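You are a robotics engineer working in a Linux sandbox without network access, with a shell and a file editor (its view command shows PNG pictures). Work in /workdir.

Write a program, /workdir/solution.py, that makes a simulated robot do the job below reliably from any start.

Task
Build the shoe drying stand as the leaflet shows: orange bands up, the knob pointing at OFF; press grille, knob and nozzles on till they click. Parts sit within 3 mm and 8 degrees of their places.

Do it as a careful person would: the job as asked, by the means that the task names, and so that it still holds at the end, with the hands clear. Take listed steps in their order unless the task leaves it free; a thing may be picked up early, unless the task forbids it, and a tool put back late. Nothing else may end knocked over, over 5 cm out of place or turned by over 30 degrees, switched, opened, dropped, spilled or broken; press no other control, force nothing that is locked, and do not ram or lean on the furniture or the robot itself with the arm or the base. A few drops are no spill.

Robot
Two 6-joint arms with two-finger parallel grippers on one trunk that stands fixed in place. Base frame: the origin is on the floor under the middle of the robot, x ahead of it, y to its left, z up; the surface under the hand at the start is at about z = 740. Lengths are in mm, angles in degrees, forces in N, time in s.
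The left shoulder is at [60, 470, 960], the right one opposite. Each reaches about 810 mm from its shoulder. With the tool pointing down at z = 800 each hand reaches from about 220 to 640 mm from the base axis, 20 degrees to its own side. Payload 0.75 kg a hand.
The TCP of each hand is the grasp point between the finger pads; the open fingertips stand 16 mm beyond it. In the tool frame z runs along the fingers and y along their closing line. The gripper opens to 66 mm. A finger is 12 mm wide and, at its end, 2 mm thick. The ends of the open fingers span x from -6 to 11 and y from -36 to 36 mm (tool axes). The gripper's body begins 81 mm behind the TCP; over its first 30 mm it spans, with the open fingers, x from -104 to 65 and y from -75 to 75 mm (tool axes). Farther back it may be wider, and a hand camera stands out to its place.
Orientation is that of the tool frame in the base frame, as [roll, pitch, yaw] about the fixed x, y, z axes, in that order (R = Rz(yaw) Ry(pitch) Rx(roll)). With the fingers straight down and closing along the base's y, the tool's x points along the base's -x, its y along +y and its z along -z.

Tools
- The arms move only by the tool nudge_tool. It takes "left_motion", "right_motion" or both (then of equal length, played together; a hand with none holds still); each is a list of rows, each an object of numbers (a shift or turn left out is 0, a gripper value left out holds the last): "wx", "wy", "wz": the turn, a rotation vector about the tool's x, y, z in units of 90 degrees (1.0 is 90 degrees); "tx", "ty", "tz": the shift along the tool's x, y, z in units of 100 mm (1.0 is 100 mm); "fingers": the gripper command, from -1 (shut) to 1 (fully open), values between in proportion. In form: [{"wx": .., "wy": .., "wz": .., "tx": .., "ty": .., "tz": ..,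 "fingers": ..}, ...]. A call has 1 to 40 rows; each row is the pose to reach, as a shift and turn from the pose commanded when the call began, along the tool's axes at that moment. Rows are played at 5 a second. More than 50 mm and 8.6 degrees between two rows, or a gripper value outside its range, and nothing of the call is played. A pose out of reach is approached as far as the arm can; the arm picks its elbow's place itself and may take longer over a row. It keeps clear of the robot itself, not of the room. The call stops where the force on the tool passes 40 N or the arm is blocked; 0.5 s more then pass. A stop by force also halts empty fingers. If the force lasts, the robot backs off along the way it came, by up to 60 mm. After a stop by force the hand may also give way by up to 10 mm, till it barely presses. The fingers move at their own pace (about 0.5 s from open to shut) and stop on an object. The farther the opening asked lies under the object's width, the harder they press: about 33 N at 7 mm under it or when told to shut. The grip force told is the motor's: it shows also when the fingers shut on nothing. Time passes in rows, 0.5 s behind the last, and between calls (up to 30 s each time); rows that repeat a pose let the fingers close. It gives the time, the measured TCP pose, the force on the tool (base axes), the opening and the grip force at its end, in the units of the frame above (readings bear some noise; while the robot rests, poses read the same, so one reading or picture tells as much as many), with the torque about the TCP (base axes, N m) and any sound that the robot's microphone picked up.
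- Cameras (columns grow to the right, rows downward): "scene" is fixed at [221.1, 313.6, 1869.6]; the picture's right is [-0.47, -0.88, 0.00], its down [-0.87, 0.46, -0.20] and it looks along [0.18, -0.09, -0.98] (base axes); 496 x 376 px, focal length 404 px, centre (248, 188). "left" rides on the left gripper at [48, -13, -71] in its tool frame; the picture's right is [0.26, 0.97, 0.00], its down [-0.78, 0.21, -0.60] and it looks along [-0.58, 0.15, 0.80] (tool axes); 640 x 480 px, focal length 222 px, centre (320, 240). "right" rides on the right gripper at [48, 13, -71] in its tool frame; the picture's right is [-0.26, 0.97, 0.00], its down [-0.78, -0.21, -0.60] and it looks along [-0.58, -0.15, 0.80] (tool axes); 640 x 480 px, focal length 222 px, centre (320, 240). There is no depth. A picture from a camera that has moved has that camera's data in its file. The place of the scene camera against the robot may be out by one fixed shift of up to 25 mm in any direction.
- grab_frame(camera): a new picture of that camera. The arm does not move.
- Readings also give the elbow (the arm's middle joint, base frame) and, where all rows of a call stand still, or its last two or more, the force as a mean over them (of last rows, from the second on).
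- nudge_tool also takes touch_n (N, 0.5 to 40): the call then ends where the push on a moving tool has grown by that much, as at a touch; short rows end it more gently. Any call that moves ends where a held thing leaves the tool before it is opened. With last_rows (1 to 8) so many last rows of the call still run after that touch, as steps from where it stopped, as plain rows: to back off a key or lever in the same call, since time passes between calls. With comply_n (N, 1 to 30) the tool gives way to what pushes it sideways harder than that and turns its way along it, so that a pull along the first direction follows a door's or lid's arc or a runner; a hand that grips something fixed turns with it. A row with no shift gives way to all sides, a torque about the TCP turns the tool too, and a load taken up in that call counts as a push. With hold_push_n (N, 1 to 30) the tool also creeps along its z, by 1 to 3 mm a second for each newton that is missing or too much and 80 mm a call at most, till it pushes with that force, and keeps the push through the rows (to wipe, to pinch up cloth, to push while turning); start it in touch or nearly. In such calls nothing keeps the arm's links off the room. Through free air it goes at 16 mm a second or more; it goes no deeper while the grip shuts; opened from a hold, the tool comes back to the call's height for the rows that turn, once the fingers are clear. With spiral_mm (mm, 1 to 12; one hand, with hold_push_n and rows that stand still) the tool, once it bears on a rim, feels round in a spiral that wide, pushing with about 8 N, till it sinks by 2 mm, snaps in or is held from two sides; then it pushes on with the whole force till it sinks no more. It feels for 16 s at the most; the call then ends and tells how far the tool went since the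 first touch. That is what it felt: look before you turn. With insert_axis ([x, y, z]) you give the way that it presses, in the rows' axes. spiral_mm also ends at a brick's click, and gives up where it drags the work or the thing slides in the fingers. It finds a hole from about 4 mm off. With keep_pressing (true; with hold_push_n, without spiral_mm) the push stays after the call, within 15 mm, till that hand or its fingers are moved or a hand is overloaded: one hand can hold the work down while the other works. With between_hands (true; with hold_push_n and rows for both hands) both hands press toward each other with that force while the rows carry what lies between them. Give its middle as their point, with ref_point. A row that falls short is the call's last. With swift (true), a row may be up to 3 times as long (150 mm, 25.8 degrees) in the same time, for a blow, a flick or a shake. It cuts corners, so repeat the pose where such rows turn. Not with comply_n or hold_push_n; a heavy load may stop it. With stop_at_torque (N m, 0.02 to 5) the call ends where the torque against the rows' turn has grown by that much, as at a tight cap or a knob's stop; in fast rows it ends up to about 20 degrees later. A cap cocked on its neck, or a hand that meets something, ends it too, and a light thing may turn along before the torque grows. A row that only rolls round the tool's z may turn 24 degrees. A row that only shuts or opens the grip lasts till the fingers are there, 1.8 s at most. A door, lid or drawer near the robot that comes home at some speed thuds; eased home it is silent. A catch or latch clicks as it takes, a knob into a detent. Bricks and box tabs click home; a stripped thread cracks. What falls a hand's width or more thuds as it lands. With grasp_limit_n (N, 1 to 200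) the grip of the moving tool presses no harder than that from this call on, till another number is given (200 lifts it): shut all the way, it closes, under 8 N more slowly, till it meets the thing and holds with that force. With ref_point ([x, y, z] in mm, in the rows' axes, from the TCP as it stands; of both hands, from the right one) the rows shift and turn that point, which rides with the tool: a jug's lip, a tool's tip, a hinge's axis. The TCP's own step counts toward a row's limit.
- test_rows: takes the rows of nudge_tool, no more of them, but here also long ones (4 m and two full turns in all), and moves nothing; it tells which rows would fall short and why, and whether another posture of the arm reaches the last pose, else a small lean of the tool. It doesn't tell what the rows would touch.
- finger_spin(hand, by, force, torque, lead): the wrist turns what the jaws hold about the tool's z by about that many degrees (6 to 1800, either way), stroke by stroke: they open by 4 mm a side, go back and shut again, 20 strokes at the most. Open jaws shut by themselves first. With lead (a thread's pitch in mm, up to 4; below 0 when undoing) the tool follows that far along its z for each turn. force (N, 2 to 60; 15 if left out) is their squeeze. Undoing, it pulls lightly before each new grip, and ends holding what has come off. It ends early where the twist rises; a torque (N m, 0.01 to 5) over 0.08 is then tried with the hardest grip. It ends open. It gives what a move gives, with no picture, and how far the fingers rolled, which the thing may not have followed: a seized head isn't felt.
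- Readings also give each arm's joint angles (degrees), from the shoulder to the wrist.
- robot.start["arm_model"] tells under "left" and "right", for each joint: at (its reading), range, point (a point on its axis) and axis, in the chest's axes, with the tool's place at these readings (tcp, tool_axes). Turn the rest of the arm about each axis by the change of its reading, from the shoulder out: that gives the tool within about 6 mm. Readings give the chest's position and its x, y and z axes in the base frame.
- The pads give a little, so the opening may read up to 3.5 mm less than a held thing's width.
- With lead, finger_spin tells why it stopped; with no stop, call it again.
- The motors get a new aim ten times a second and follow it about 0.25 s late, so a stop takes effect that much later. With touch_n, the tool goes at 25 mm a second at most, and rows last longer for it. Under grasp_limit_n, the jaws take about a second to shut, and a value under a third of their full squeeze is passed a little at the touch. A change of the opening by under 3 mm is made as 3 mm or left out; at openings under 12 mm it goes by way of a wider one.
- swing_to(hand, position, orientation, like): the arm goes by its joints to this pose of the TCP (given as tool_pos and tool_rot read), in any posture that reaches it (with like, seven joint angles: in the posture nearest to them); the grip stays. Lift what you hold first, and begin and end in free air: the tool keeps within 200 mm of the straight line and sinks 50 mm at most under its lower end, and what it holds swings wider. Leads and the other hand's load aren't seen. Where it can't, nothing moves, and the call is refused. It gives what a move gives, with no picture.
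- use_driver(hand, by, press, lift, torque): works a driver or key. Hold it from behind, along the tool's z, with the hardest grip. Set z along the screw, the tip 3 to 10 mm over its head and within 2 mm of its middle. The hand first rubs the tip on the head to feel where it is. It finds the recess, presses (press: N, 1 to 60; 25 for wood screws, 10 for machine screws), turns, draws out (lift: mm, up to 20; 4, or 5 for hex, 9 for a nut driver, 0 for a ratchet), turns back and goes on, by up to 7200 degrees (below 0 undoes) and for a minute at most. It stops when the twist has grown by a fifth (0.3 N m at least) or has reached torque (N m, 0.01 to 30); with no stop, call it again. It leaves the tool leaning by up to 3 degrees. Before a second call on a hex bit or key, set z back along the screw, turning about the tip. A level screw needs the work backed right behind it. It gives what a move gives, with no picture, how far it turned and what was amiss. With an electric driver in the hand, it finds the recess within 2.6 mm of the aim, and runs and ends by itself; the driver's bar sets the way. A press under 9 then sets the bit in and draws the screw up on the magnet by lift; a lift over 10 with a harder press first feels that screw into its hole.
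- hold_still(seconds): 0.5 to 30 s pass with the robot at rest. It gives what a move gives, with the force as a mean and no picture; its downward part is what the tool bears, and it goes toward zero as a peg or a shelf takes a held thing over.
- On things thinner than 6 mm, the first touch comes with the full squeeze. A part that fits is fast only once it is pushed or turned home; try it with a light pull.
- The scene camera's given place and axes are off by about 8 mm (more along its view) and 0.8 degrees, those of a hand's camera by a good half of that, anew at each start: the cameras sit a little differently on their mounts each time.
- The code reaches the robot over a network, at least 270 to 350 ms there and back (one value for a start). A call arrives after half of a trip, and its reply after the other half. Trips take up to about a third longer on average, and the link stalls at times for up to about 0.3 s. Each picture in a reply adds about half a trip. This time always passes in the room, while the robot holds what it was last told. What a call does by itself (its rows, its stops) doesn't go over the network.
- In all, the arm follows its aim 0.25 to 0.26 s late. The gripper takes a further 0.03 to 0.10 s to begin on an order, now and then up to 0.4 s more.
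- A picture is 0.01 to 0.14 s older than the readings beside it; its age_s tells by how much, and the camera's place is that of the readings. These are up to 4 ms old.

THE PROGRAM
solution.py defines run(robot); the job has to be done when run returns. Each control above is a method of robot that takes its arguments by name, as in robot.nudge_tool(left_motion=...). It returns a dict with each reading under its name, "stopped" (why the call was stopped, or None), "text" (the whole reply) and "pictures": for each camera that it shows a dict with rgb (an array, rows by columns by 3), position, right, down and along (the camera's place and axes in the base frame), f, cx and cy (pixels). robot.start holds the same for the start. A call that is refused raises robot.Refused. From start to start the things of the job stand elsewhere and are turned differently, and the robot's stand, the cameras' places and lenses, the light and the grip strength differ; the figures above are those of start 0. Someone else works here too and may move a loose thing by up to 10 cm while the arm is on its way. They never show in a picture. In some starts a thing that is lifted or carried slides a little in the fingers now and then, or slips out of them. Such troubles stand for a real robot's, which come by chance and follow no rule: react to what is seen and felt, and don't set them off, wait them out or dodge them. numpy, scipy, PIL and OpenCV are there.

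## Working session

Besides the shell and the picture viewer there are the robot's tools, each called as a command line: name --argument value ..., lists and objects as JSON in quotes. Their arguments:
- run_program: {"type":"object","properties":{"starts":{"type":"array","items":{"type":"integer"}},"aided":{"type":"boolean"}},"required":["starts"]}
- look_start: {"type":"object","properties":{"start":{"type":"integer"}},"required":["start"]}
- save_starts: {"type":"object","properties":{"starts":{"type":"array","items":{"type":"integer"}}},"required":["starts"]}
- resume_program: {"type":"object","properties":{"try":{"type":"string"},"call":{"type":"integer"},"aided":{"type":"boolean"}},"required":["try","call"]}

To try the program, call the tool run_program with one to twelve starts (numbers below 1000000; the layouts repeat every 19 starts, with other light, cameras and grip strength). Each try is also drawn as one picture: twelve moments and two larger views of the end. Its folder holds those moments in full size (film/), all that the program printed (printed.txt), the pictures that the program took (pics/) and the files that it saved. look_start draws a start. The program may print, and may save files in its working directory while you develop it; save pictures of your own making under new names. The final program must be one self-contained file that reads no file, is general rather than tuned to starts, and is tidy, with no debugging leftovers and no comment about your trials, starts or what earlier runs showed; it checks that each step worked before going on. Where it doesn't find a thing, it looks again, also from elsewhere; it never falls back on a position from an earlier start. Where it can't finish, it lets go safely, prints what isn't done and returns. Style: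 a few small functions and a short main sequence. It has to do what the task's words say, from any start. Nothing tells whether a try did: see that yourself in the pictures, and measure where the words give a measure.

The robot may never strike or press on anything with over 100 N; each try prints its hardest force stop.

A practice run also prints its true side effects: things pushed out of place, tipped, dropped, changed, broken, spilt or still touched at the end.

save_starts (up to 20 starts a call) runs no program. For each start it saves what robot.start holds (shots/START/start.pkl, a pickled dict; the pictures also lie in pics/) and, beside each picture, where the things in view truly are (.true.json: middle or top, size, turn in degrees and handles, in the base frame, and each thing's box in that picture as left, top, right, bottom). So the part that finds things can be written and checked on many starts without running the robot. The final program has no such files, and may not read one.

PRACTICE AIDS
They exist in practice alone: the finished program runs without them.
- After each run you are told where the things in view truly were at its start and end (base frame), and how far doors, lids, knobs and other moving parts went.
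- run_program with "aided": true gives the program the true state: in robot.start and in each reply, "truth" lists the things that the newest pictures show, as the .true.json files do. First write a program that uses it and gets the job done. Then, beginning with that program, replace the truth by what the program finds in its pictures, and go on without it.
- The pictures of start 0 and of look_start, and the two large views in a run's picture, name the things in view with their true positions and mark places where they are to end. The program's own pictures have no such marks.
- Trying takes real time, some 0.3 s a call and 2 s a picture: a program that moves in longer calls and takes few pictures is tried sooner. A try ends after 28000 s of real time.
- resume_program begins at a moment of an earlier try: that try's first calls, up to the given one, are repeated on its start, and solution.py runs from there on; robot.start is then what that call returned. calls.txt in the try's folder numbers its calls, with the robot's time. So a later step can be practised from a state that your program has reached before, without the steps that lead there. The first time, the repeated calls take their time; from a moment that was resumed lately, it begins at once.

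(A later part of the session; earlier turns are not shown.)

```bash
cd /workdir; cat src/a_arm.py src/b_things.py
```

```text
"""Builds the shoe drying stand.

The arms first look the table over and calibrate themselves on what they see. Then each part is
picked, measured in the hand, led onto its seat, pressed home and checked in a new picture.
Lengths are in mm; poses are 4 x 4 matrices in the robot's base frame.
"""
import math
from contextlib import suppress
from functools import cached_property, lru_cache, partial
from itertools import product
from typing import NamedTuple
from weakref import WeakSet

import cv2
import numpy as np
from scipy import ndimage
from scipy.optimize import linear_sum_assignment
from scipy.spatial import ConvexHull
from scipy.spatial.transform import Rotation

TABLE = 740.0
UP = np.array([0.0, 0.0, 1.0])


class Trouble(Exception):
    """A step did not work out."""


# ---------------------------------------------------------------- poses

def pose(place=(0, 0, 0), turn=(0, 0, 0)):
    """The pose at a place, turned by a rotation vector in degrees."""
    matrix = np.eye(4)
    matrix[:3, :3] = cv2.Rodrigues(np.radians(np.array(turn, float)))[0]
    matrix[:3, 3] = place
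    return matrix


def spin(degrees):
    return pose(turn=(0, 0, degrees))


def inverse(matrix):
    return np.linalg.inv(matrix)


def carry(matrix, points):
    return points @ matrix[:3, :3].T + matrix[:3, 3]


def turn_of(matrix):
    return Rotation.from_matrix(matrix[:3, :3]).as_rotvec(degrees=True)


def shifted(matrix, shift):
    return pose(shift) @ matrix


def nudged(matrix, step):
    """The pose turned about its own origin by step[:3] and shifted by step[3:], in base axes."""
    return pose(matrix[:3, 3] + step[3:], step[:3]) @ shifted(matrix, -matrix[:3, 3])


def twists(axes, origin):
    """The motions of turns about the axes through origin (per degree) and of shifts along them."""
    turns = np.radians(np.c_[axes.T, np.cross(origin, axes.T)])
    return np.r_[turns, np.c_[np.zeros((3, 3)), axes.T]]


def angle(first, second):
    return math.degrees(math.atan2(np.linalg.norm(np.cross(first, second)), first @ second))


def pointing(heading, lean, roll=0):
    """A tool that points down, but for a lean toward the heading."""
    return spin(heading) @ pose(turn=(0, 180 - lean, 0)) @ spin(roll)


# ---------------------------------------------------------------- arm model

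JOINT_AXES = np.eye(3)[[2, 1, 1, 0, 1, 0]]
LINKS = np.array([[0, 0, 0], [60, 0, 300], [0, 0, 0], [300, 0, 0], [0, 0, 0], [200, 0, 0]], float)
UPPER_ARM, FOREARM, HAND = math.hypot(60, 300), 300.0, 200.0
ELBOW_ZERO = np.array([0, 0, -90, 0, 0, 0])
FLANGE = pose(turn=(0, 90, 0))


def chain(shoulder, joints):
    """The frame of each joint, and last the tool's pose."""
    frames = [shoulder]
    for axis, link, degrees in zip(JOINT_AXES, LINKS, joints + ELBOW_ZERO):
        frames.append(frames[-1] @ pose(turn=axis * degrees) @ pose(link))
    return frames[:-1] + [frames[-1] @ FLANGE]


def solve_joints(shoulder, tools):
    """The joint angles that put the tool at each pose with the elbow up; nan where it is out of reach."""
    local = inverse(shoulder) @ tools
    x, y, z = np.moveaxis(local[..., :3, 3] - HAND * local[..., :3, 2], -1, 0)
    span = np.sqrt(x * x + y * y + z * z)
    span = np.where((span > 100) & (span < UPPER_ARM + FOREARM), span, np.nan)
    rise, heading = np.arcsin(z / span), np.arctan2(y, x)
    upper = rise + np.arccos((UPPER_ARM ** 2 + span ** 2 - FOREARM ** 2) / (2 * UPPER_ARM * span))
    fore = np.arccos((FOREARM ** 2 + span ** 2 - UPPER_ARM ** 2) / (2 * FOREARM * span)) - rise
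    along = np.stack([np.cos(heading) * np.cos(fore), np.sin(heading) * np.cos(fore), -np.sin(fore)], -1)
    across = np.stack([-np.sin(heading), np.cos(heading), 0 * heading], -1)
    wrist = np.stack([along, across, np.cross(along, across)], -2) @ local[..., :3, :3] @ FLANGE[:3, :3].T
    lift = np.pi / 2 - upper - math.atan2(60, 300)
    return np.degrees(np.stack([heading, lift, fore + np.pi / 2 - lift, np.arctan2(wrist[..., 1, 0], -wrist[..., 2, 0]),
                                np.arccos(np.clip(wrist[..., 0, 0], -1, 1)),
                                np.arctan2(wrist[..., 0, 1], wrist[..., 0, 2])], -1))


def tool_reading(reply, side):
    turn = Rotation.from_euler("xyz", reply[side + "_tool_rot"], degrees=True)
    return pose(reply[side + "_tool_pos"], turn.as_rotvec(degrees=True))


def camera_reading(picture):
    axes = np.array([picture["right"], picture["down"], picture["along"]], float).T
    return pose(picture["position"], Rotation.from_matrix(axes).as_rotvec(degrees=True))


class ArmModel:
    """Where an arm truly is. Its errors, in its joints, its mount and its camera, are fitted to the pictures."""
    spread = np.array([1, 1, 1, 4, 4, 4, 0.4, 0.4, 0.1, 5, 5, 1, 0.4, 0.4, 0.4, 5, 5, 5])

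    def __init__(self, start, side):
        self.shoulder = pose(np.add(start["chest position"], start["arm_model"][side]["point"][1]))
        self.bracket = inverse(tool_reading(start, side)) @ camera_reading(start["pictures"][side])
        self.error, self.views = np.zeros(len(self.spread)), WeakSet()

    def correct(self, step):
        self.error = self.error + step
        for view in self.views:
            view.refresh()

    @property
    def mount(self):
        return nudged(self.shoulder, self.error[6:12])

    @property
    def lens(self):
        """The camera's true pose in the tool frame."""
        return nudged(self.bracket, self.error[12:])

    def frames(self, joints):
        return chain(self.mount, joints + self.error[:6])

    def joints_for(self, tools):
        """The joint readings at which the tool truly has these poses."""
        return solve_joints(self.mount, tools) - self.error[:6]

    def frames_at(self, reading):
        return self.frames(solve_joints(self.shoulder, reading @ inverse(self.bracket)))

    def camera(self, reading):
        return self.frames_at(reading)[-1] @ self.lens

    def motions(self, reading):
        *frames, tool = self.frames_at(reading)
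        axes = np.array([frame[:3, :3] @ axis for frame, axis in zip(frames, JOINT_AXES)])
        joints = np.radians(np.c_[axes, np.cross([frame[:3, 3] for frame in frames], axes)])
        return np.r_[joints, twists(np.eye(3), self.mount[:3, 3]), twists(tool[:3, :3], (tool @ self.lens)[:3, 3])]

# ---------------------------------------------------------------- things

# The edge of a patch is where this mix of red, green and blue drops.
CONTRAST = {"blue": (-1, 0, 1), "not blue": (1, 0, -1), "orange": (1, 0, -1), "yellow": (0.5, 0.5, -1),
            "red": (1, -1, 0), "not red": (0, 0.5, 0.5), "white": (0.6, 0.5, -0.1), "dark": (-0.3, -0.4, -0.3)}


def lathe(profile, middle=(0, 0), corners=32):
    """Points on the rings of a turned shape; the profile holds (radius, height) pairs."""
    around = np.linspace(0, 2 * np.pi, corners, endpoint=False)
    return np.array([(middle[0] + r * math.cos(a), middle[1] + r * math.sin(a), z)
                     for r, z in profile for a in around])


def block(*sections):
    """Points on the edges of a shape with oblong sections (x from, x to, y from, y to, z)."""
    return np.array([point for x0, x1, y0, y1, z in sections for t in np.linspace(0, 1, 2 + int((x1 - x0) / 40))
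                     for point in ((x0 + t * (x1 - x0), y0, z), (x0 + t * (x1 - x0), y1, z))], float)


def faces(points):
    return np.unique(ConvexHull(points).equations.round(3), axis=0)


class Kind:
    """A shape: convex patches of one colour each, and the convex solids that it fills."""

    def __init__(self, name, patches, solids, opaque=True):
        self.name, self.patches, self.opaque, self.colour = name, patches, opaque, patches[0][1]
        self.solids = [faces(points) for points in solids]
        self.corners = np.concatenate(solids)
        self.radius = np.hypot(*self.corners[:, :2].T).max()
        self.height = self.corners[:, 2].max()
        self.middle = np.array([0, 0, self.height / 2])
        self.size = np.linalg.norm(self.corners - self.middle, axis=1).max()


def turned(name, colour, profile, *details, opaque=True):
    return Kind(name, [(lathe(profile), colour), *details], [lathe(profile, corners=16)], opaque)


def tube(name, height):
    band, bore = lathe([(16.3, height - 24.5), (16.3, height - 17)]), lathe([(12.8, height)])
    return turned(name, "dark", [(15.6, 0), (15.6, height)], (band, "orange"), (bore, "dark"))


FILTER = turned("filter", "yellow", [(17, 0), (18, 1), (18, 18), (17, 19)])
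GRILLE = turned("grille", "dark", [(26, 0), (26, 22.3), (24.5, 23.8)])
KNOB = turned("knob", "red", [(13.6, 0), (13, 17.5), (12, 18.5)], (block((1.5, 13.5, -1.4, 1.4, 18.7)), "not red"))
CUP = turned("drip cup", "blue", [(24.5, 0), (28.2, 15)], (lathe([(13, 2)]), "not blue"), opaque=False)
SHORT_TUBE, LONG_TUBE = tube("short tube", 85), tube("long tube", 130)
CEDAR = turned("cedar insert", "orange", [(10.5, 0), (11.9, 1.5), (11.9, 28.5), (10.5, 30)])
NOZZLE = turned("nozzle", "white", [(20.5, 0), (20.7, 33), (18, 44), (13.2, 53.6), (7.1, 57), (3.1, 58)],
                (lathe([(16.5, 0)]), "dark"))
SLOT = np.array([(r, side, z) for r, z in ((20.6, 34.5), (18.4, 44.4), (14.2, 52)) for side in (-1, 1)])
# A nozzle's twelve slots, for each turn that they may stand at.
SLOTS = [[(carry(spin(first + step), half), "dark") for step in range(0, 360, 30) for half in (SLOT[:4], SLOT[2:])]
         for first in range(0, 30, 2)]

DECK, SPIGOT_TOP = 45.5, 75.8
SPIGOTS, WELL, SHAFT = [(x, 32) for x in (-132, -44, 44, 132)], (-88, -40), (88, -40)
BOX = block((-162, 162, -67, 67, 0), (-170, 170, -75, 75, 8), (-170, 170, -75, 75, 41), (-165, 165, -70, 70, DECK))
POSTS = [lathe([(12.3, DECK), (12.3, 73), (11, SPIGOT_TOP)], middle, 20) for middle in SPIGOTS]
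POSTS.append(lathe([(3, DECK), (3, 57.3), (2.3, 58)], SHAFT, 12))
STAND = Kind("base", [(BOX, "white"), (lathe([(18.4, 54)], WELL), "dark"), *((post, "dark") for post in POSTS)],
             [BOX, *POSTS, lathe([(22.3, DECK), (22.3, 54)], WELL, 12)])
EASEL = block((-210, 210, 0, 190, 0), (-210, 210, 74, 170, 129), (-210, 210, 148, 150, 258))
PLATFORM = [block((-100, 185, -640, 640, -100), (-100, 185, -640, 640, 120)),
            *(lathe([(90, 0), (90, 250)], (60, y), 8) for y in (-470, 470))]
ROBOT = Kind("robot", [(PLATFORM[0], "dark")], PLATFORM, opaque=False)
LEAFLET = Kind("leaflet", [(EASEL, "white")], [EASEL])


class Thing:
    def __init__(self, kind, where):
        self.kind, self.patches = kind, kind.patches
        self.put(where)

    def put(self, where, spread=(0, 0, 20, 20, 20, 0), anchor=None):
        """Sets the pose, and how far a fit may turn and shift it about the anchor."""
        self.anchor = pose(carry(where, self.kind.middle)) if anchor is None else anchor
        self.local = inverse(self.anchor) @ where
        self.pose, self.spread, self.error = where, np.maximum(spread, 1e-3), np.zeros(6)

    def correct(self, step):
        self.error = self.error + step
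        self.pose = self.anchor @ pose(self.error[3:], self.error[:3]) @ self.local

    def motions(self):
        return twists(self.anchor[:3, :3], carry(self.anchor, self.error[3:]))

    @property
    def middle(self):
        return carry(self.pose, self.kind.middle)

    @property
    def any_shade(self):
        """Whether what lies behind it may be lighter as well as darker: off the table, or on a nozzle's shady side."""
        return self.kind is NOZZLE or self.pose[2, 3] > TABLE + 35

    def distance(self, points):
        """How far the points lie outside the thing, at the least."""
        local = (points - self.pose[:3, 3]) @ self.pose[:3, :3]
        return np.min([(local @ solid[:, :3].T + solid[:, 3]).max(-1) for solid in self.kind.solids], axis=0)

    def hides(self, points, eye):
        """Whether the thing lies between each point and the eye."""
        rays, hidden = eye - points, np.zeros(len(points), bool)
        near = np.linalg.norm(np.cross(rays, self.middle - eye), axis=1) < self.kind.size * np.linalg.norm(rays, axis=1)
        if self.kind.opaque and near.any():
            starts, rays = (points[near] - self.pose[:3, 3]) @ self.pose[:3, :3], rays[near] @ self.pose[:3, :3]
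            for solid in self.kind.solids:
                rates = rays @ solid[:, :3].T + 1e-9
                crossings = -(starts @ solid[:, :3].T + solid[:, 3] + 0.6) / rates
                enters = np.where(rates < 0, crossings, 0).max(1, initial=0)
                hidden[near] |= enters < np.where(rates > 0, crossings, 1).min(1, initial=1)
        return hidden
```

```bash
cd /workdir; cat src/c_views.py src/d_find.py
```

```text
# ---------------------------------------------------------------- pictures

FINGER = ((-5, 10, 0, 2, 16), (-11, 16, 0, 8, 0), (-17, 23, 0, 15, -20), (-25, 31, 0, 23, -50), (-22, 22, 0, 30, -72))


def fingers(gap):
    """The corners of the two fingers in the tool frame."""
    finger = block(*FINGER) + (0, gap / 2, 0)
    return finger, finger * (1, -1, 1)


class View:
    """A hand's picture, with the true pose of its camera as the arm's model gives it."""

    def __init__(self, picture, model, gap):
        self.model, self.gap, self.reading = model, gap, camera_reading(picture)
        self.rgb = cv2.GaussianBlur(np.array(picture["rgb"], np.float32), (0, 0), 0.6)
        self.focal, self.centre = picture["f"], np.array([picture["cx"], picture["cy"]]) - 0.5
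        self.refresh()
        model.views.add(self)

    def refresh(self):
        self.camera = self.model.camera(self.reading)
        self.eye = self.camera[:3, 3]
        clear = np.ones(self.rgb.shape[:2], np.uint8)
        for finger in fingers(self.gap):
            pixels, depth = self.project(carry(self.camera @ inverse(self.model.lens), finger))
            cv2.fillConvexPoly(clear, cv2.convexHull(pixels[depth > 3].astype(np.int32)), 0)
        self.clear = cv2.erode(clear, np.ones((9, 9)))

    def project(self, points):
        """The pixels and depths of points."""
        local = (points - self.eye) @ self.camera[:3, :3]
        return local[..., :2] / np.maximum(local[..., 2:], 1) * self.focal + self.centre, local[..., 2]

    def ground(self, pixel, height):
        """The point at this height over the table that a pixel shows."""
        ray = self.camera[:3, :3] @ np.append((pixel - self.centre) / self.focal, 1)
        return self.eye + ray * (TABLE + height - self.eye[2]) / min(ray[2], -1e-6)

    def shows(self, points):
        pixels, depth = self.project(points)
        return (sample(self.clear, pixels, cv2.INTER_NEAREST) > 0) & (depth > 20)

    @cached_property
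    def colours(self):
        """For each colour, the mask of its pixels; white and dark are judged against the table's grey."""
        pixels = self.project(grid((300, 700), (-200, 600), 20, 0))[0]
        hue, saturation, value = cv2.split(cv2.cvtColor(self.rgb, cv2.COLOR_RGB2HSV))
        plain = sample(self.clear * (saturation < 0.3), pixels, cv2.INTER_NEAREST) > 0
        grey = np.percentile(sample(value, pixels)[plain], 45) if plain.sum() > 20 else 130
        vivid, lightness = (saturation > 0.48) & (value > 30), np.log((value + 1) / grey)
        masks = {"blue": vivid & (abs(hue - 215) < 22), "orange": vivid & (abs(hue - 22) < 10),
                 "yellow": vivid & (abs(hue - 50) < 12), "red": vivid & (abs(hue - 183) > 171),
                 "white": np.clip(0.3 + lightness, 0, 1) * (saturation < 0.3), "dark": np.clip(-0.8 * lightness, 0, 1) * ~vivid}
        return {colour: np.uint8(255 * mask * self.clear) for colour, mask in masks.items()}


def sample(image, pixels, method=cv2.INTER_LINEAR):
    values = cv2.remap(image, np.atleast_3d(pixels[None] if pixels.ndim < 3 else pixels).astype(np.float32), None, method)
    return values[0] if pixels.ndim < 3 else values


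def grid(xs, ys, step, height):
    x, y = np.meshgrid(np.arange(*xs, step), np.arange(*ys, step), indexing="ij")
    return np.dstack([x, y, np.full(x.shape, TABLE + height)])


class Sighting(NamedTuple):
    """Points of a thing, in its own frame, that a view shows at pixels; only the part along the normals counts."""
    view: View
    thing: Thing
    points: np.ndarray
    normals: np.ndarray
    pixels: np.ndarray

    def misses(self):
        return ((self.view.project(carry(self.thing.pose, self.points))[0] - self.pixels) * self.normals).sum(1)


def outline(view, where, patch):
    """Points along the outline of a convex patch, with its outward normals in the picture."""
    pixels, depth = view.project(carry(where, patch))
    patch, pixels = patch[depth > 15], pixels[depth > 15]
    if len(patch) < 4:
        return np.zeros((0, 3)), np.zeros((0, 2))
    first = cv2.convexHull(pixels.astype(np.float32), returnPoints=False)[:, 0]
    second = np.roll(first, -1)
    sides = pixels[second] - pixels[first]
    lengths = np.linalg.norm(sides, axis=1) + 1e-6
    ends = np.cumsum(np.clip(lengths, 1, 100))
    count = np.arange(1.5, ends[-1], 3)
    side = np.searchsorted(ends, count)
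    share = ((ends[side] - count) / np.clip(lengths[side], 1, 100))[:, None]
    return patch[first[side]] * share + patch[second[side]] * (1 - share), (sides[:, ::-1] * (1, -1) / lengths[:, None])[side]


def edges(view, thing, others):
    """The thing's edges that the view should show: points, normals and colour mixes; None if there are none."""
    pixel, depth = view.project(thing.middle)
    if depth < -thing.kind.size or (abs(pixel - view.centre) - view.centre).max() * depth > 2 * view.focal * thing.kind.size:
        return None
    outlines = [outline(view, thing.pose, patch) for patch, _ in thing.patches]
    points, normals = map(np.concatenate, zip(*outlines))
    if len(points) < 5:
        return None
    mixes = np.repeat([CONTRAST[colour] for _, colour in thing.patches], [len(o[0]) for o in outlines], axis=0)
    world = carry(thing.pose, points)
    seen = view.shows(world)
    for other in {thing, *others}:
        seen[seen] = ~other.hides(world[seen], view.eye)
    return (points[seen], normals[seen], mixes[seen]) if seen.sum() >= 5 else None


def sight(view, thing, reach, others):
    """Looks for the thing's edges within reach pixels of where they should be."""
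    if not (expected := edges(view, thing, others)):
        return None
    points, normals, mixes = expected
    pixels, steps = view.project(carry(thing.pose, points))[0], np.arange(-reach - 1.5, reach + 1.6, 0.5)
    lines = pixels[:, None] + normals[:, None] * steps[:, None]
    levels = np.einsum("ijk,ik->ij", sample(view.rgb, lines), mixes)
    drops = (levels[:, :-4] - levels[:, 4:]) * sample(view.clear, lines, cv2.INTER_NEAREST).min(1, keepdims=True)
    drops, steps = abs(drops) if thing.any_shade else drops, steps[3:-3]
    best = np.argmax(drops[:, 1:-1] * np.exp(-0.5 * (steps / reach) ** 2), axis=1)
    before, drop, after = (drops[np.arange(len(best)), best + i] for i in range(3))
    offsets = steps[best] + 0.25 * (before - after) / np.minimum(before - 2 * drop + after, -1e-6)
    found = (drop > 8) & (drop >= before) & (drop >= after)
    return Sighting(view, thing, points[found], normals[found], (pixels + normals * offsets[:, None])[found])


def support(views, thing, others=(), shifts=np.zeros(3), span=1.2):
    """How well the views bear out the thing's edges, up to 1; with several shifts, for each of them."""
    shifts, total, count = np.reshape(shifts, (-1, 1, 3)), 0, 20
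    for view in views:
        if expected := edges(view, thing, others):
            points, normals, mixes = (part[::1 if len(shifts) == 1 else 1 + len(part) // 30] for part in expected)
            pixels = view.project(carry(thing.pose, points) + shifts)[0]
            across, along = (((sample(view.rgb, pixels - span * way) - sample(view.rgb, pixels + span * way)) * mixes).sum(2)
                             for way in (normals, normals[:, ::-1] * (1, -1)))
            drops = abs(across) - abs(along) if thing.any_shade else across
            total = total + (np.clip(drops / 20, -1, 1) * sample(view.clear, pixels, cv2.INTER_NEAREST)).sum(1)
            count += len(points)
    return (total / count + np.zeros(len(shifts))).squeeze()[()]


def adjust(sightings, free, tolerance):
    """One step that brings the free things and models into line with the sightings."""
    ends = np.cumsum([len(item.error) for item in free])
    columns = {item: np.arange(end - len(item.error), end) for item, end in zip(free, ends)}
    prior = np.concatenate([item.spread for item in free]) ** -2.0
    system, pull = np.diag(prior), prior * np.concatenate([item.error for item in free])
    arm_motions = {view: view.model.motions(view.reading) for view in {s.view for s in sightings} if view.model in columns}
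    for seen in sightings:
        view, misses, world = seen.view, seen.misses(), carry(seen.thing.pose, seen.points)
        pixels, depth = view.project(world)
        outward = -((pixels - view.centre) * seen.normals).sum(1)
        slopes = np.c_[seen.normals * view.focal, outward] @ view.camera[:3, :3].T / np.maximum(depth, 15)[:, None]
        movers = [(columns[seen.thing], seen.thing.motions())] if seen.thing in columns else []
        movers += [(columns[view.model], -arm_motions[view])] if view in arm_motions else []
        index, motions = map(np.concatenate, zip(*movers))
        rows = np.c_[np.cross(world, slopes), slopes] @ motions.T
        weights = 1 / (tolerance ** 2 + misses ** 2) / math.sqrt(1 + len(misses) / 4)
        system[np.ix_(index, index)] += rows.T @ (rows * weights[:, None])
        pull[index] += rows.T @ (weights * misses)
    step = -np.linalg.solve(system, pull)
    for item in free:
        item.correct(step[columns[item]])


def fit(views, things, reaches, others=(), models=()):
    """Fits the things, and the models if any, to the edges in the views."""
    for reach in reaches:
        sightings = [s for view in views for thing in things if (s := sight(view, thing, reach, others))]
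        for _ in range(2):
            adjust(sightings, [*things, *models], reach / 4)


def fit_closely(views, part, reaches, others):
    """Fits a part to close views, a nozzle by its slots as well, and gives its support."""
    def with_slots(slots):
        part.patches = part.kind.patches + slots
        return support(views, part, others)

    fit(views, [part], reaches, others)
    if part.kind is NOZZLE:
        for reaches in ((5, 3), (3, 2)):
            with_slots(max(SLOTS, key=with_slots))
            fit(views, [part], reaches, others)
    score, part.patches = support(views, part, others), part.kind.patches
    return score

# ---------------------------------------------------------------- finding things

AREA = (200, 900), (-480, 920)
CELL = 4
FOUND = 0.38  # the least support of a part that counts as found
COLOURED = {CUP: 4, CEDAR: 4, FILTER: 1, KNOB: 1}


def blobs(view, kind):
    """The middles of the spots that have the colour and the size of this part."""
    for contour in cv2.findContours(view.colours[kind.colour], cv2.RETR_EXTERNAL, cv2.CHAIN_APPROX_SIMPLE)[0]:
        moments = cv2.moments(cv2.convexHull(contour))
        if moments["m00"] > 20:
            pixel = np.array([moments["m10"], moments["m01"]]) / moments["m00"]
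            place = view.ground(pixel, kind.height / 2)
            whole = view.project(kind.corners - kind.middle + place)[0]
            share = moments["m00"] / (cv2.contourArea(cv2.convexHull(whole.astype(np.float32))) + 1)
            if 0.55 < share < 1.9 and angle(view.eye - place, UP) < 62:
                yield pixel


def align(views):
    """Calibrates the arms roughly, so that the coloured parts fall on the same places from all views."""
    spots = {kind: [(view, pixel) for view in views for pixel in blobs(view, kind)] for kind in COLOURED}
    for radius in (70, 55, 45, 35, 25, 18, 12):
        sightings = []
        for kind, left in spots.items():
            while len(left) > 1:
                places = np.array([view.ground(pixel, kind.height / 2) for view, pixel in left])
                apart = np.linalg.norm(places[:, None] - places, axis=2)
                densest = np.exp(-2 * (apart / radius) ** 2).sum(1).argmax()
                mark, group = Thing(kind, pose(places[densest] - kind.middle)), apart[densest] < radius
                nearest = {left[i][0]: left[i][1] for i in np.argsort(-apart[densest]) if group[i]}
                sightings += [Sighting(view, mark, np.tile(kind.middle, (2, 1)), np.eye(2), pixel)
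                              for view, pixel in nearest.items() if len(nearest) > 1]
                left = [spot for spot, taken in zip(left, group) if not taken]
        for _ in range(2):
            adjust(sightings, list(dict.fromkeys([s.thing for s in sightings] + [view.model for view in views])), radius / 8)


def votes(views, colour, height):
    """Maps of the table: how much the views show the colour at this height, and how much they see there."""
    points = grid(*AREA, CELL, height)
    shown, seen = np.zeros((2, *points.shape[:2]), np.float32)
    for view in views:
        pixels, depth = view.project(points)
        steep = (view.eye[2] - TABLE - height) / np.linalg.norm(points - view.eye, axis=2)
        weight = sample(view.clear, pixels) * (depth > 20) * np.clip(steep - 0.25, 0, 0.5)
        shown += weight * sample(view.colours[colour], pixels) / 255
        seen += weight
    return shown, seen


def summits(scores, width):
    """The indices of the local maxima, the highest first."""
    return sorted(map(tuple, np.argwhere(scores == ndimage.maximum_filter(scores, width))), key=lambda index: -scores[index])


def peaks(maps, inside, around, count):
    """The places where the colour stands out most in a window against its surroundings, with the contrast."""
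    means = []
    for window in (inside, around):
        shown, seen = (cv2.filter2D(image, -1, np.float32(window / window.sum())) for image in maps)
        means.append((shown + 0.01 * (means or [0])[0]) / (seen + 0.01))
    contrast = (means[0] - means[1]) * maps[1] / (maps[1] + 0.3)
    return [(contrast[cell], np.append(np.multiply(cell, CELL) + np.array(AREA)[:, 0], TABLE))
            for cell in summits(contrast, 7)[:count] if contrast[cell] > 0.02]


def window(reach):
    """The offsets of the cells round a place."""
    side = np.arange(-(reach // CELL), reach // CELL + 1) * CELL
    return np.dstack(np.meshgrid(side, side, [0], indexing="ij"))


def nearest(views, point, count):
    return sorted((view for view in views if view.shows(point[None])[0]), key=lambda view: math.dist(view.eye, point))[:count]


def find_stand(views):
    maps, guesses = votes(views, "white", DECK - 10), []
    for yaw in range(0, 180, 4):
        outside = (abs(carry(spin(-yaw), window(210)))[..., :2] - (170, 75)).max(2)
        guesses += [(contrast, yaw, place) for contrast, place in peaks(maps, outside < 0, abs(outside - 12) < 12, 1)]
    _, yaw, place = max(guesses, key=lambda guess: guess[0])
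    stands = [Thing(STAND, pose(place, (0, 0, yaw + half))) for half in (0, 180)]
    for stand in stands:
        fit(views, [stand], (10, 7, 5, 3))
    return max(stands, key=lambda stand: support(views, stand, span=2))


def find_leaflet(views, stand):
    """Finds the lower edge of the leaflet, which faces the robot from behind the base."""
    (shown, seen), guesses = votes(views, "white", 2), []
    for yaw in range(-110, -69, 2):
        x, y, _ = carry(spin(-yaw), window(240)).transpose(2, 0, 1)
        inside = (abs(x) < 210) & (abs(y - 8) < 8)
        found = peaks((shown, seen), inside, (abs(x) < 235) & (abs(y) < 16) & ~inside, 6)
        guesses += [(contrast, yaw, place) for contrast, place in found if place[0] > stand.middle[0] + 60]
    _, yaw, place = max(guesses, key=lambda guess: guess[0])
    return Thing(LEAFLET, pose(place, (0, 0, yaw)))


def resting(kind, way):
    """The pose of a part that rests on the origin in this way."""
    height = kind.radius if way == "lying" else kind.height / 2
    return pose((0, 0, height), (0, {"upright": 0, "lying": 90, "upside down": 180}[way], 0)) @ pose(-kind.middle)


def settle(views, kind, guesses, known, reach=20):
    """The thing, shifted by up to reach from one of the guessed poses, that the views bear out best."""
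    shifts = window(reach)
    scores = np.array([support(views, Thing(kind, guess), known, shifts, 2).reshape(shifts.shape[:2]) for guess in guesses])
    things = [Thing(kind, shifted(guesses[i], shifts[x, y])) for i, x, y in summits(scores, 3)[:4]]
    for thing in things:
        fit(views, [thing], (4, 3, 2), known)
    return max(((support(views, thing, known), thing) for thing in things), key=lambda pair: pair[0])


def candidates(views, kind, way, known, floor=0, count=40):
    """Parts of this kind that the views may show on the table, or on a higher floor, each with its support."""
    rest = shifted(resting(kind, way), UP * floor)
    apart, middle = np.linalg.norm(window(kind.radius + 20), axis=2), carry(rest, kind.middle)
    maps = np.mean([votes(views, kind.colour, floor + share * (middle[2] - floor)) for share in (0.5, 1, 1.7)], axis=0)
    for _, place in peaks(maps, apart <= kind.radius, abs(apart - kind.radius - 12) < 8, count):
        near = nearest(views, place + middle, 5)
        borne = floor == 0 or any(thing.distance(place + UP * (floor - 10)) < 0 for thing in known)
        if near and borne and all(thing.distance(place + middle) > 5 for thing in known):
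            yaws = range(0, 360, 24) if way == "lying" or kind is KNOB else [0]
            yield settle(near, kind, [pose(place, (0, 0, yaw)) @ rest for yaw in yaws], known)


def choose_best(found, count, known):
    """Up to count of the candidates that are well borne out and have room beside the known things."""
    chosen = []
    for score, part in sorted(found, key=lambda pair: -pair[0]):
        room = min(thing.distance(part.middle) for thing in known + chosen)
        if score > FOUND and len(chosen) < count and room > 0.8 * min(part.kind.radius, part.kind.height / 2):
            chosen.append(part)
    return chosen


def calibrate(views):
    """Calibrates the arms on the base and on the coloured parts, and gives the base."""
    align(views)
    marks = [find_stand(views)]
    for kind, count in COLOURED.items():
        marks += choose_best(candidates(views, kind, "upright", marks, count=count + 3), count, marks)
    fit(views, marks, (8, 6, 4, 3, 2, 2), marks, list(dict.fromkeys(view.model for view in views)))
    return marks[0]
```

```bash
cd /workdir; cat src/e_reach.py src/f_hand.py src/g_plan.py
```

```text
# ---------------------------------------------------------------- reach and clearance

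HAND_BOXES = (((-22, 22), (-75, 75), (-95, -72)), ((43, 57), (-23, 23), (-88, -71)), ((50, 65), (-23, 23), (-95, -82)),
              ((-38, 15), (-20, 20), (-135, -95)), ((-112, -62), (-22, 22), (-135, -95)))
BODY = Thing(ROBOT, pose(UP * TABLE))


@lru_cache
def hand_points(gap):
    """Points all over the hand in the tool frame, and the radius of a ball round each."""
    sections = np.array([[np.interp(z, [row[4] for row in FINGER[::-1]], column[::-1]) for column in zip(*FINGER)]
                         for z in (16, 10, 3, -6, -16, -27, -38, -50, -62)])
    points = [(x, side * (gap / 2 + y), z) for x0, x1, y0, y1, z in sections
              for x in (x0, (x0 + x1) / 2, x1) for y in (y0, y1) for side in (-1, 1)]
    for box in HAND_BOXES:
        points += product(*(np.linspace(low, high, 2 + (high - low) // 24) for low, high in box))
    return np.array(points + [(0, 0, -150), (0, 0, -180), (0, 0, -215)]), np.r_[np.zeros(len(points)), 38, 38, 42]


def clearance(points, radii, things):
    """For each set of balls, its distance from the things and the robot's body, up to 40 mm. The table may be nearer."""
    room = np.minimum(3 * (points[..., 2] - TABLE - radii) + 5, 40)
    radii = np.broadcast_to(radii, room.shape)
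    for thing in (BODY, *things):
        near = points[..., 0] < 260 if thing is BODY else ((points - thing.middle) ** 2).sum(-1) < (thing.kind.size + radii + 30) ** 2
        if near.any():
            room[near] = np.minimum(room[near], thing.distance(points[near]) - radii[near])
    return room.min(-1)


def hand_clearance(tools, gap, things, load=None):
    """The clearance of the hand at each pose; load holds the points of a carried part in the tool frame."""
    points, radii = hand_points(round(gap))
    if load is not None:
        points, radii = np.r_[points, load], np.r_[radii, np.zeros(len(load))]
    return clearance(points @ tools[:, :3, :3].transpose(0, 2, 1) + tools[:, None, :3, 3], radii, things)


def strain(joints):
    """A cost of postures that grows toward the joints' limits and singular points, and is infinite there."""
    heading, lift, elbow, roll, bend, twist = np.moveaxis(joints, -1, 0)
    margins = np.array([(elbow - 24) / 35, (160 - elbow) / 25, (lift + 60) / 25, (69.8 - lift) / 14, (110 - abs(heading)) / 20,
                        (130 - abs(roll)) / 60, (bend - 7) / 30, (122 - bend) / 15, (168 - abs(twist)) / 40])
    return np.where((margins > 0).all(0), 3 * (np.maximum(1 - margins, 0) ** 2).sum(0), np.inf)


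def raised(model, tool, height):
    """The tool lifted to the height, and drawn toward the shoulder as far as the reach asks for."""
    inward = (model.shoulder[:3, 3] - tool[:3, 3]) * (1, 1, 0)
    tools = np.array([shifted(tool, UP * max(0, height - tool[2, 3]) + inward * share) for share in np.arange(0, 0.5, 0.02)])
    return tools[np.isfinite(strain(model.joints_for(tools))).argmax()]


def between(start, end, shift=10, turn=10):
    """Poses along the straight way from start to end, no farther apart than the shift and the turn."""
    step = np.r_[turn_of(end @ inverse(start)), end[:3, 3] - start[:3, 3]]
    count = 2 + int(max(np.linalg.norm(step[:3]) / turn, np.linalg.norm(step[3:]) / shift))
    return np.array([nudged(start, step * share) for share in np.linspace(0, 1, count)])


def straight(model, start, end):
    return model.joints_for(between(start, end))


def route(model, start, end, gap, things, load=None):
    """Joint angles along the lowest clear way: straight up, across and straight down."""
    best = -np.inf, None
    for height in range(int(max(start[2, 3], end[2, 3])), 1200, 25):
        rise, fall = straight(model, start, raised(model, start, height)), straight(model, raised(model, end, height), end)
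        if np.isnan(np.r_[rise, fall]).any():
            continue
        path = np.r_[rise, np.linspace(rise[-1], fall[0], 3 + int(abs(fall[0] - rise[-1]).max() / 2))[1:-1], fall]
        frames = np.array([model.frames(joints) for joints in path])
        tools, forearms = frames[:, -1], np.linspace(frames[:, 2, :3, 3], frames[:, 4, :3, 3], 7, axis=1)
        room = np.minimum(hand_clearance(tools, gap, things, load), clearance(forearms, 40, things))
        needed = np.minimum.reduce([np.full(len(path), 22), *(
            room[i] - 3 + 0.3 * np.linalg.norm((tools - tools[i])[:, :2].reshape(-1, 8) * (60, 60, 60, 1, 60, 60, 60, 1), axis=1)
            for i in (0, -1))])
        best = max(best, ((room - needed).min(), path), key=lambda pair: pair[0])
        if best[0] >= 0:
            break
    if best[0] < -12:
        raise Trouble("no clear way")
    return best[1]

# ---------------------------------------------------------------- moving an arm

OPEN = 66
STIFFNESS = np.array([1.2, 5.9, 5.0, 1.0, 1.3, 0.3])  # N m for a degree
REST = {"left": shifted(pointing(35, 0), (320, 660, 1060)), "right": shifted(pointing(0, 0), (330, -470, 1060))}


def numbers(values):
    return [float(value) for value in values]


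def row_for(step, **more):
    """The row of nudge_tool for a step in the tool frame."""
    return dict(zip(("wx", "wy", "wz", "tx", "ty", "tz"), numbers([*turn_of(step) / 90, *step[:3, 3] / 100])), **more)


def gripper_value(gap):
    return float(np.clip(gap / 33 - 1, -1, 1))


class Arm:
    """One arm. Its soft joints are commanded ahead of their goals by their sag and their friction."""

    def __init__(self, robot, side):
        self.robot, self.side, self.model = robot, side, ArmModel(robot.start, side)
        self.reply, self.command, self.slack = robot.start, None, np.zeros(6)
        self.held, self.grip, self.snaps, self.stopped, self.failures = None, None, 0, False, []

    @property
    def joints(self):
        return solve_joints(self.model.shoulder, tool_reading(self.reply, self.side))

    @property
    def tool(self):
        return self.model.frames(self.joints)[-1]

    @property
    def gap(self):
        return self.reply[self.side + "_finger_gap"]

    def pinches(self, kind):
        return abs(self.gap + 2.2 - 2 * kind.radius) < 3.5

    def call(self, control, **arguments):
        try:
            reply = control(**arguments)
        except self.robot.Refused as refusal:
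            raise Trouble(f"the robot refused: {refusal}")
        self.snaps += "snap" in reply["text"]
        return reply

    def look(self):
        return View(self.call(self.robot.grab_frame, camera=self.side)["pictures"][self.side], self.model, self.gap)

    def nudge(self, rows):
        self.reply = self.call(self.robot.nudge_tool, **{self.side + "_motion": rows})
        if why := self.reply["stopped"] or "out of reach" in self.reply["text"] and "out of reach":
            self.command, self.stopped = tool_reading(self.reply, self.side), True
            raise Trouble(f"the {self.side} arm was stopped: {why}")

    def swing(self, tool):
        """Goes by the joints to a pose as the readings give it, so that the command is known; for free air only."""
        turn = Rotation.from_matrix(tool[:3, :3]).as_euler("xyz", degrees=True)
        self.reply = self.call(self.robot.swing_to, hand=self.side, position=numbers(tool[:3, 3]), orientation=numbers(turn))
        self.command, self.slack, self.stopped = tool, np.zeros(6), False

    def servo(self, joints):
        """The sag and the friction of each joint in this posture, in degrees."""
        _, _, elbow, _, wrist, _, tool = (frame[:3, 3] - self.model.shoulder[:3, 3] for frame in chain(self.model.shoulder, joints))
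        outward = spin(joints[0])[:3, 0]
        load = (0.96 * elbow + 0.9 * wrist + 0.5 * tool) @ outward * 0.0098
        return np.array([0, 0.18 - 0.15 * load, -0.44, 0, -0.04, 0]), np.array([0.15, 0.58 + 0.03 * load, 0.42, 0.26, 0.22, 0.24])

    def play(self, aims, **more):
        """Commands these joint angles, one row each."""
        ends = [self.command, *(chain(self.model.shoulder, joints)[-1] for joints in aims)]
        tools = [tool for leg in zip(ends, ends[1:]) for tool in between(*leg, 48, 8.3)[1:]]
        for first in range(0, len(tools), 40):
            self.nudge([row_for(inverse(self.command) @ tool, **more) for tool in tools[first:first + 40]])
            self.command = tools[first:first + 40][-1]

    def follow(self, path, speed=1.0, **more):
        """Moves along a path of joint angles, easing in and out."""
        tools = np.array([chain(self.model.shoulder, joints)[-1] for joints in path])
        lengths = [max(math.dist(a[:3, 3], b[:3, 3]) / 32, np.linalg.norm(turn_of(inverse(a) @ b)) / 6.5) / speed + 1e-6
                   for a, b in zip(tools, tools[1:])]
        ends = np.r_[0, np.cumsum(np.maximum(lengths, abs(np.diff(path, axis=0)).max(1) / 9))]
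        steps = [0.5]
        while sum(steps) < ends[-1]:
            count = len(steps) + 1
            steps = [min(1, 0.3 * (i + 1), 0.2 * (count - i)) for i in range(count)]
        goals = np.array([np.interp(np.r_[0, np.cumsum(steps)] * ends[-1] / sum(steps), ends, column) for column in path.T]).T
        aims = []
        for before, goal in zip(goals, goals[1:]):
            sag, friction = self.servo(goal)
            self.slack = np.clip(self.slack + np.clip((goal - before) / 0.08, -1.2, 1.2), -1, 1)
            aims.append(goal + sag + self.slack * friction)
        self.play(aims, **more)

    def glide(self, *tools, speed=0.5, **more):
        """Moves straight from pose to pose."""
        path = np.concatenate([straight(self.model, *leg) for leg in zip((self.tool, *tools), tools)])
        if np.isnan(path).any():
            raise Trouble("out of reach")
        self.follow(path, speed, **more)

    def home_in(self, tool, tolerance, tries):
        """Corrects what the joints fell short or ran over."""
        goal = self.model.joints_for(tool)
        for _ in range(tries):
            if math.dist(tool[:3, 3], self.tool[:3, 3]) < tolerance:
                break
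            short = goal - self.joints
            short *= abs(short) > (0.04, 0.06, 0.08, 0.25, 0.2, 0.5)
            slack = np.where(short, np.sign(short), self.slack)
            aim = solve_joints(self.model.shoulder, self.command) + short + 0.85 * (slack - self.slack) * self.servo(goal)[1]
            self.slack = slack
            self.play([aim, aim])

    def press(self, force):
        """Pushes straight down with this force and lets up again."""
        joints, (sag, friction) = self.joints, self.servo(self.joints)
        *frames, tool = self.model.frames(joints)
        levers = np.array([np.cross(tool[:3, 3] - frame[:3, 3], frame[:3, :3] @ axis)[2] / 1000
                           for frame, axis in zip(frames, JOINT_AXES)])
        push = force * levers / STIFFNESS + friction * np.clip(levers / 0.1, -1, 1)
        self.play([joints + sag + share * push for share in (0.3, 0.5, 0.7, 0.85, 1, 1, 1, 1)])
        self.play([self.joints + sag + share * push for share in (0.6, 0.3, 0)])
        self.slack = np.zeros(6)

    def set_fingers(self, gap):
        self.nudge([{"fingers": gripper_value(gap)}])

# ---------------------------------------------------------------- planning a move

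LEANS, ROLLS, TURNS = (0, 12, 21, *range(27, 51, 3), 51, 57, *range(63, 145, 9), 160, 180), (0, 180), range(0, 360, 10)
# Where the pads take a part: how high on it, how far the fingertips reach past that point, and at what cost.
HOLDS = {FILTER: ((14, 6, 0), (16, 4, 1), (16.5, 2, 4)), GRILLE: ((15, 9, 0), (19, 5, 1), (21, 2, 4)),
         KNOB: ((12, 7, 0), (15, 4, 1), (16, 2, 4)), CUP: ((13.5, 8, 0), (14, 4, 1)), CEDAR: ((24, 6, 0), (26, 4, 1), (15, 6, 2)),
         SHORT_TUBE: ((62, 15, 0), (78, 7, 1)), LONG_TUBE: ((100, 15, 0), (122, 7, 1)), NOZZLE: ((23, 13, 0), (30, 5, 1), (12, 5, 1.5), (24, 2, 3))}
HOVER = 70


@lru_cache
def grasps(kind):
    """Tool poses in the part's frame, by hold, lean, roll and turn about the part's axis."""
    return np.array([[[[shifted(pointing(turn, lean, roll), UP * height) @ pose((-1.5, 0, depth - 16)) for turn in TURNS]
                       for roll in ROLLS] for lean in LEANS] for height, depth, _ in HOLDS[kind]])


def opening(kind):
    return min(OPEN, 2 * kind.radius + 16)


def hold_costs(arms, kind, where, things=None, firmness=1.0):
    """The cost of each grasp of a part at this pose, for each arm; without things, their nearness is left out."""
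    tools = where @ grasps(kind)
    usable = (tools[..., 2, 2] < 0.05) & (abs(tools[..., 2, 1]) < 0.7)
    costs = np.full((len(arms), *usable.shape), np.inf)
    for cost, arm in zip(costs, arms):
        low, high = (strain(arm.model.joints_for(pose(UP * lift) @ tools[usable])) for lift in (0, HOVER))
        cost[usable] = np.maximum(low, 0.7 * high)
        for tool in arm.failures:
            cost += 3 * np.exp(-(((tools - tool) * (1.6, 1.6, 1.6, 0.02)) ** 2).sum((-1, -2)))
    costs += 1.5 * (1 + tools[..., 2, 2]) + 15 * tools[..., 2, 1] ** 2 + firmness * np.array(HOLDS[kind])[:, 2, None, None, None]
    if things is not None:
        usable = np.isfinite(costs).any(0)
        room = hand_clearance(tools[usable], opening(kind), things)
        costs[:, usable] += np.where(room > -3, 6 * np.maximum(1 - room / 14, 0) ** 2 + 3 * np.maximum(3 - room, 0), np.inf)
    return costs


def best_carry(kind, picks, drops):
    """The cheapest pair of grasps that hold the part alike: its cost, and the index of each."""
    costs = picks + (drops if kind is KNOB else drops.min(-1, keepdims=True))
    pick = np.unravel_index(costs.argmin(), costs.shape)
    return costs[pick], pick, pick if kind is KNOB else (*pick[:-1], drops[pick[:-1]].argmin())


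class Move(NamedTuple):
    arm: Arm
    part: Thing
    grasp: np.ndarray
    goal: np.ndarray
    final: bool
    cost: float


def plan(arms, part, seat, things, spots):
    """The next move of a part: onto its seat if one arm can do that well, else to a spot from where one can."""
    kind = part.kind
    picks, seats = hold_costs(arms, kind, part.pose, things), hold_costs(arms, kind, seat, things, 2.5)
    options = [(*best_carry(kind, picks, seats), seat)]

    def by_way_of(where, obstacles):
        stops = hold_costs(arms, kind, where, obstacles)
        cost, pick, drop = best_carry(kind, picks, stops)
        return cost + best_carry(kind, stops, seats)[0] + 1.5, pick, drop, where

    if options[0][0] > picks.min() + seats.min() + 2:
        shoulders = np.array([arms[costs.reshape(2, -1).min(1).argmin()].model.shoulder[:3, 3] for costs in (picks, seats)])
        room = np.min([thing.distance(spots + 20 * UP) for thing in things], axis=0) - kind.size
        merit = np.minimum(room, 60) - np.maximum(np.linalg.norm(spots[:, None] - shoulders, axis=2).max(1), 520) / 2
        ways = ["lying"] if kind is NOZZLE else ["upright"] if part.pose[2, 2] > 0.9 else ["upright", "lying"]
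        stops = [pose(spots[i], (0, 0, yaw)) @ resting(kind, way) for i in np.argsort(-merit + 1000 * (room < 12))[:14]
                 if room[i] >= 12 for way in ways for yaw in (range(0, 360, 30) if way == "lying" or kind is KNOB else [0])]
        for hope, *_, where in sorted((by_way_of(where, None) for where in stops), key=lambda option: option[0])[:40]:
            if hope > min(option[0] for option in options) - 0.4:
                break
            options.append(by_way_of(where, things))
    cost, pick, drop, where = min(options, key=lambda option: option[0])
    grasp = grasps(kind)[pick[1:]]
    return Move(arms[pick[0]], part, grasp, where @ grasps(kind)[drop[1:]] @ inverse(grasp), where is seat, cost)
```

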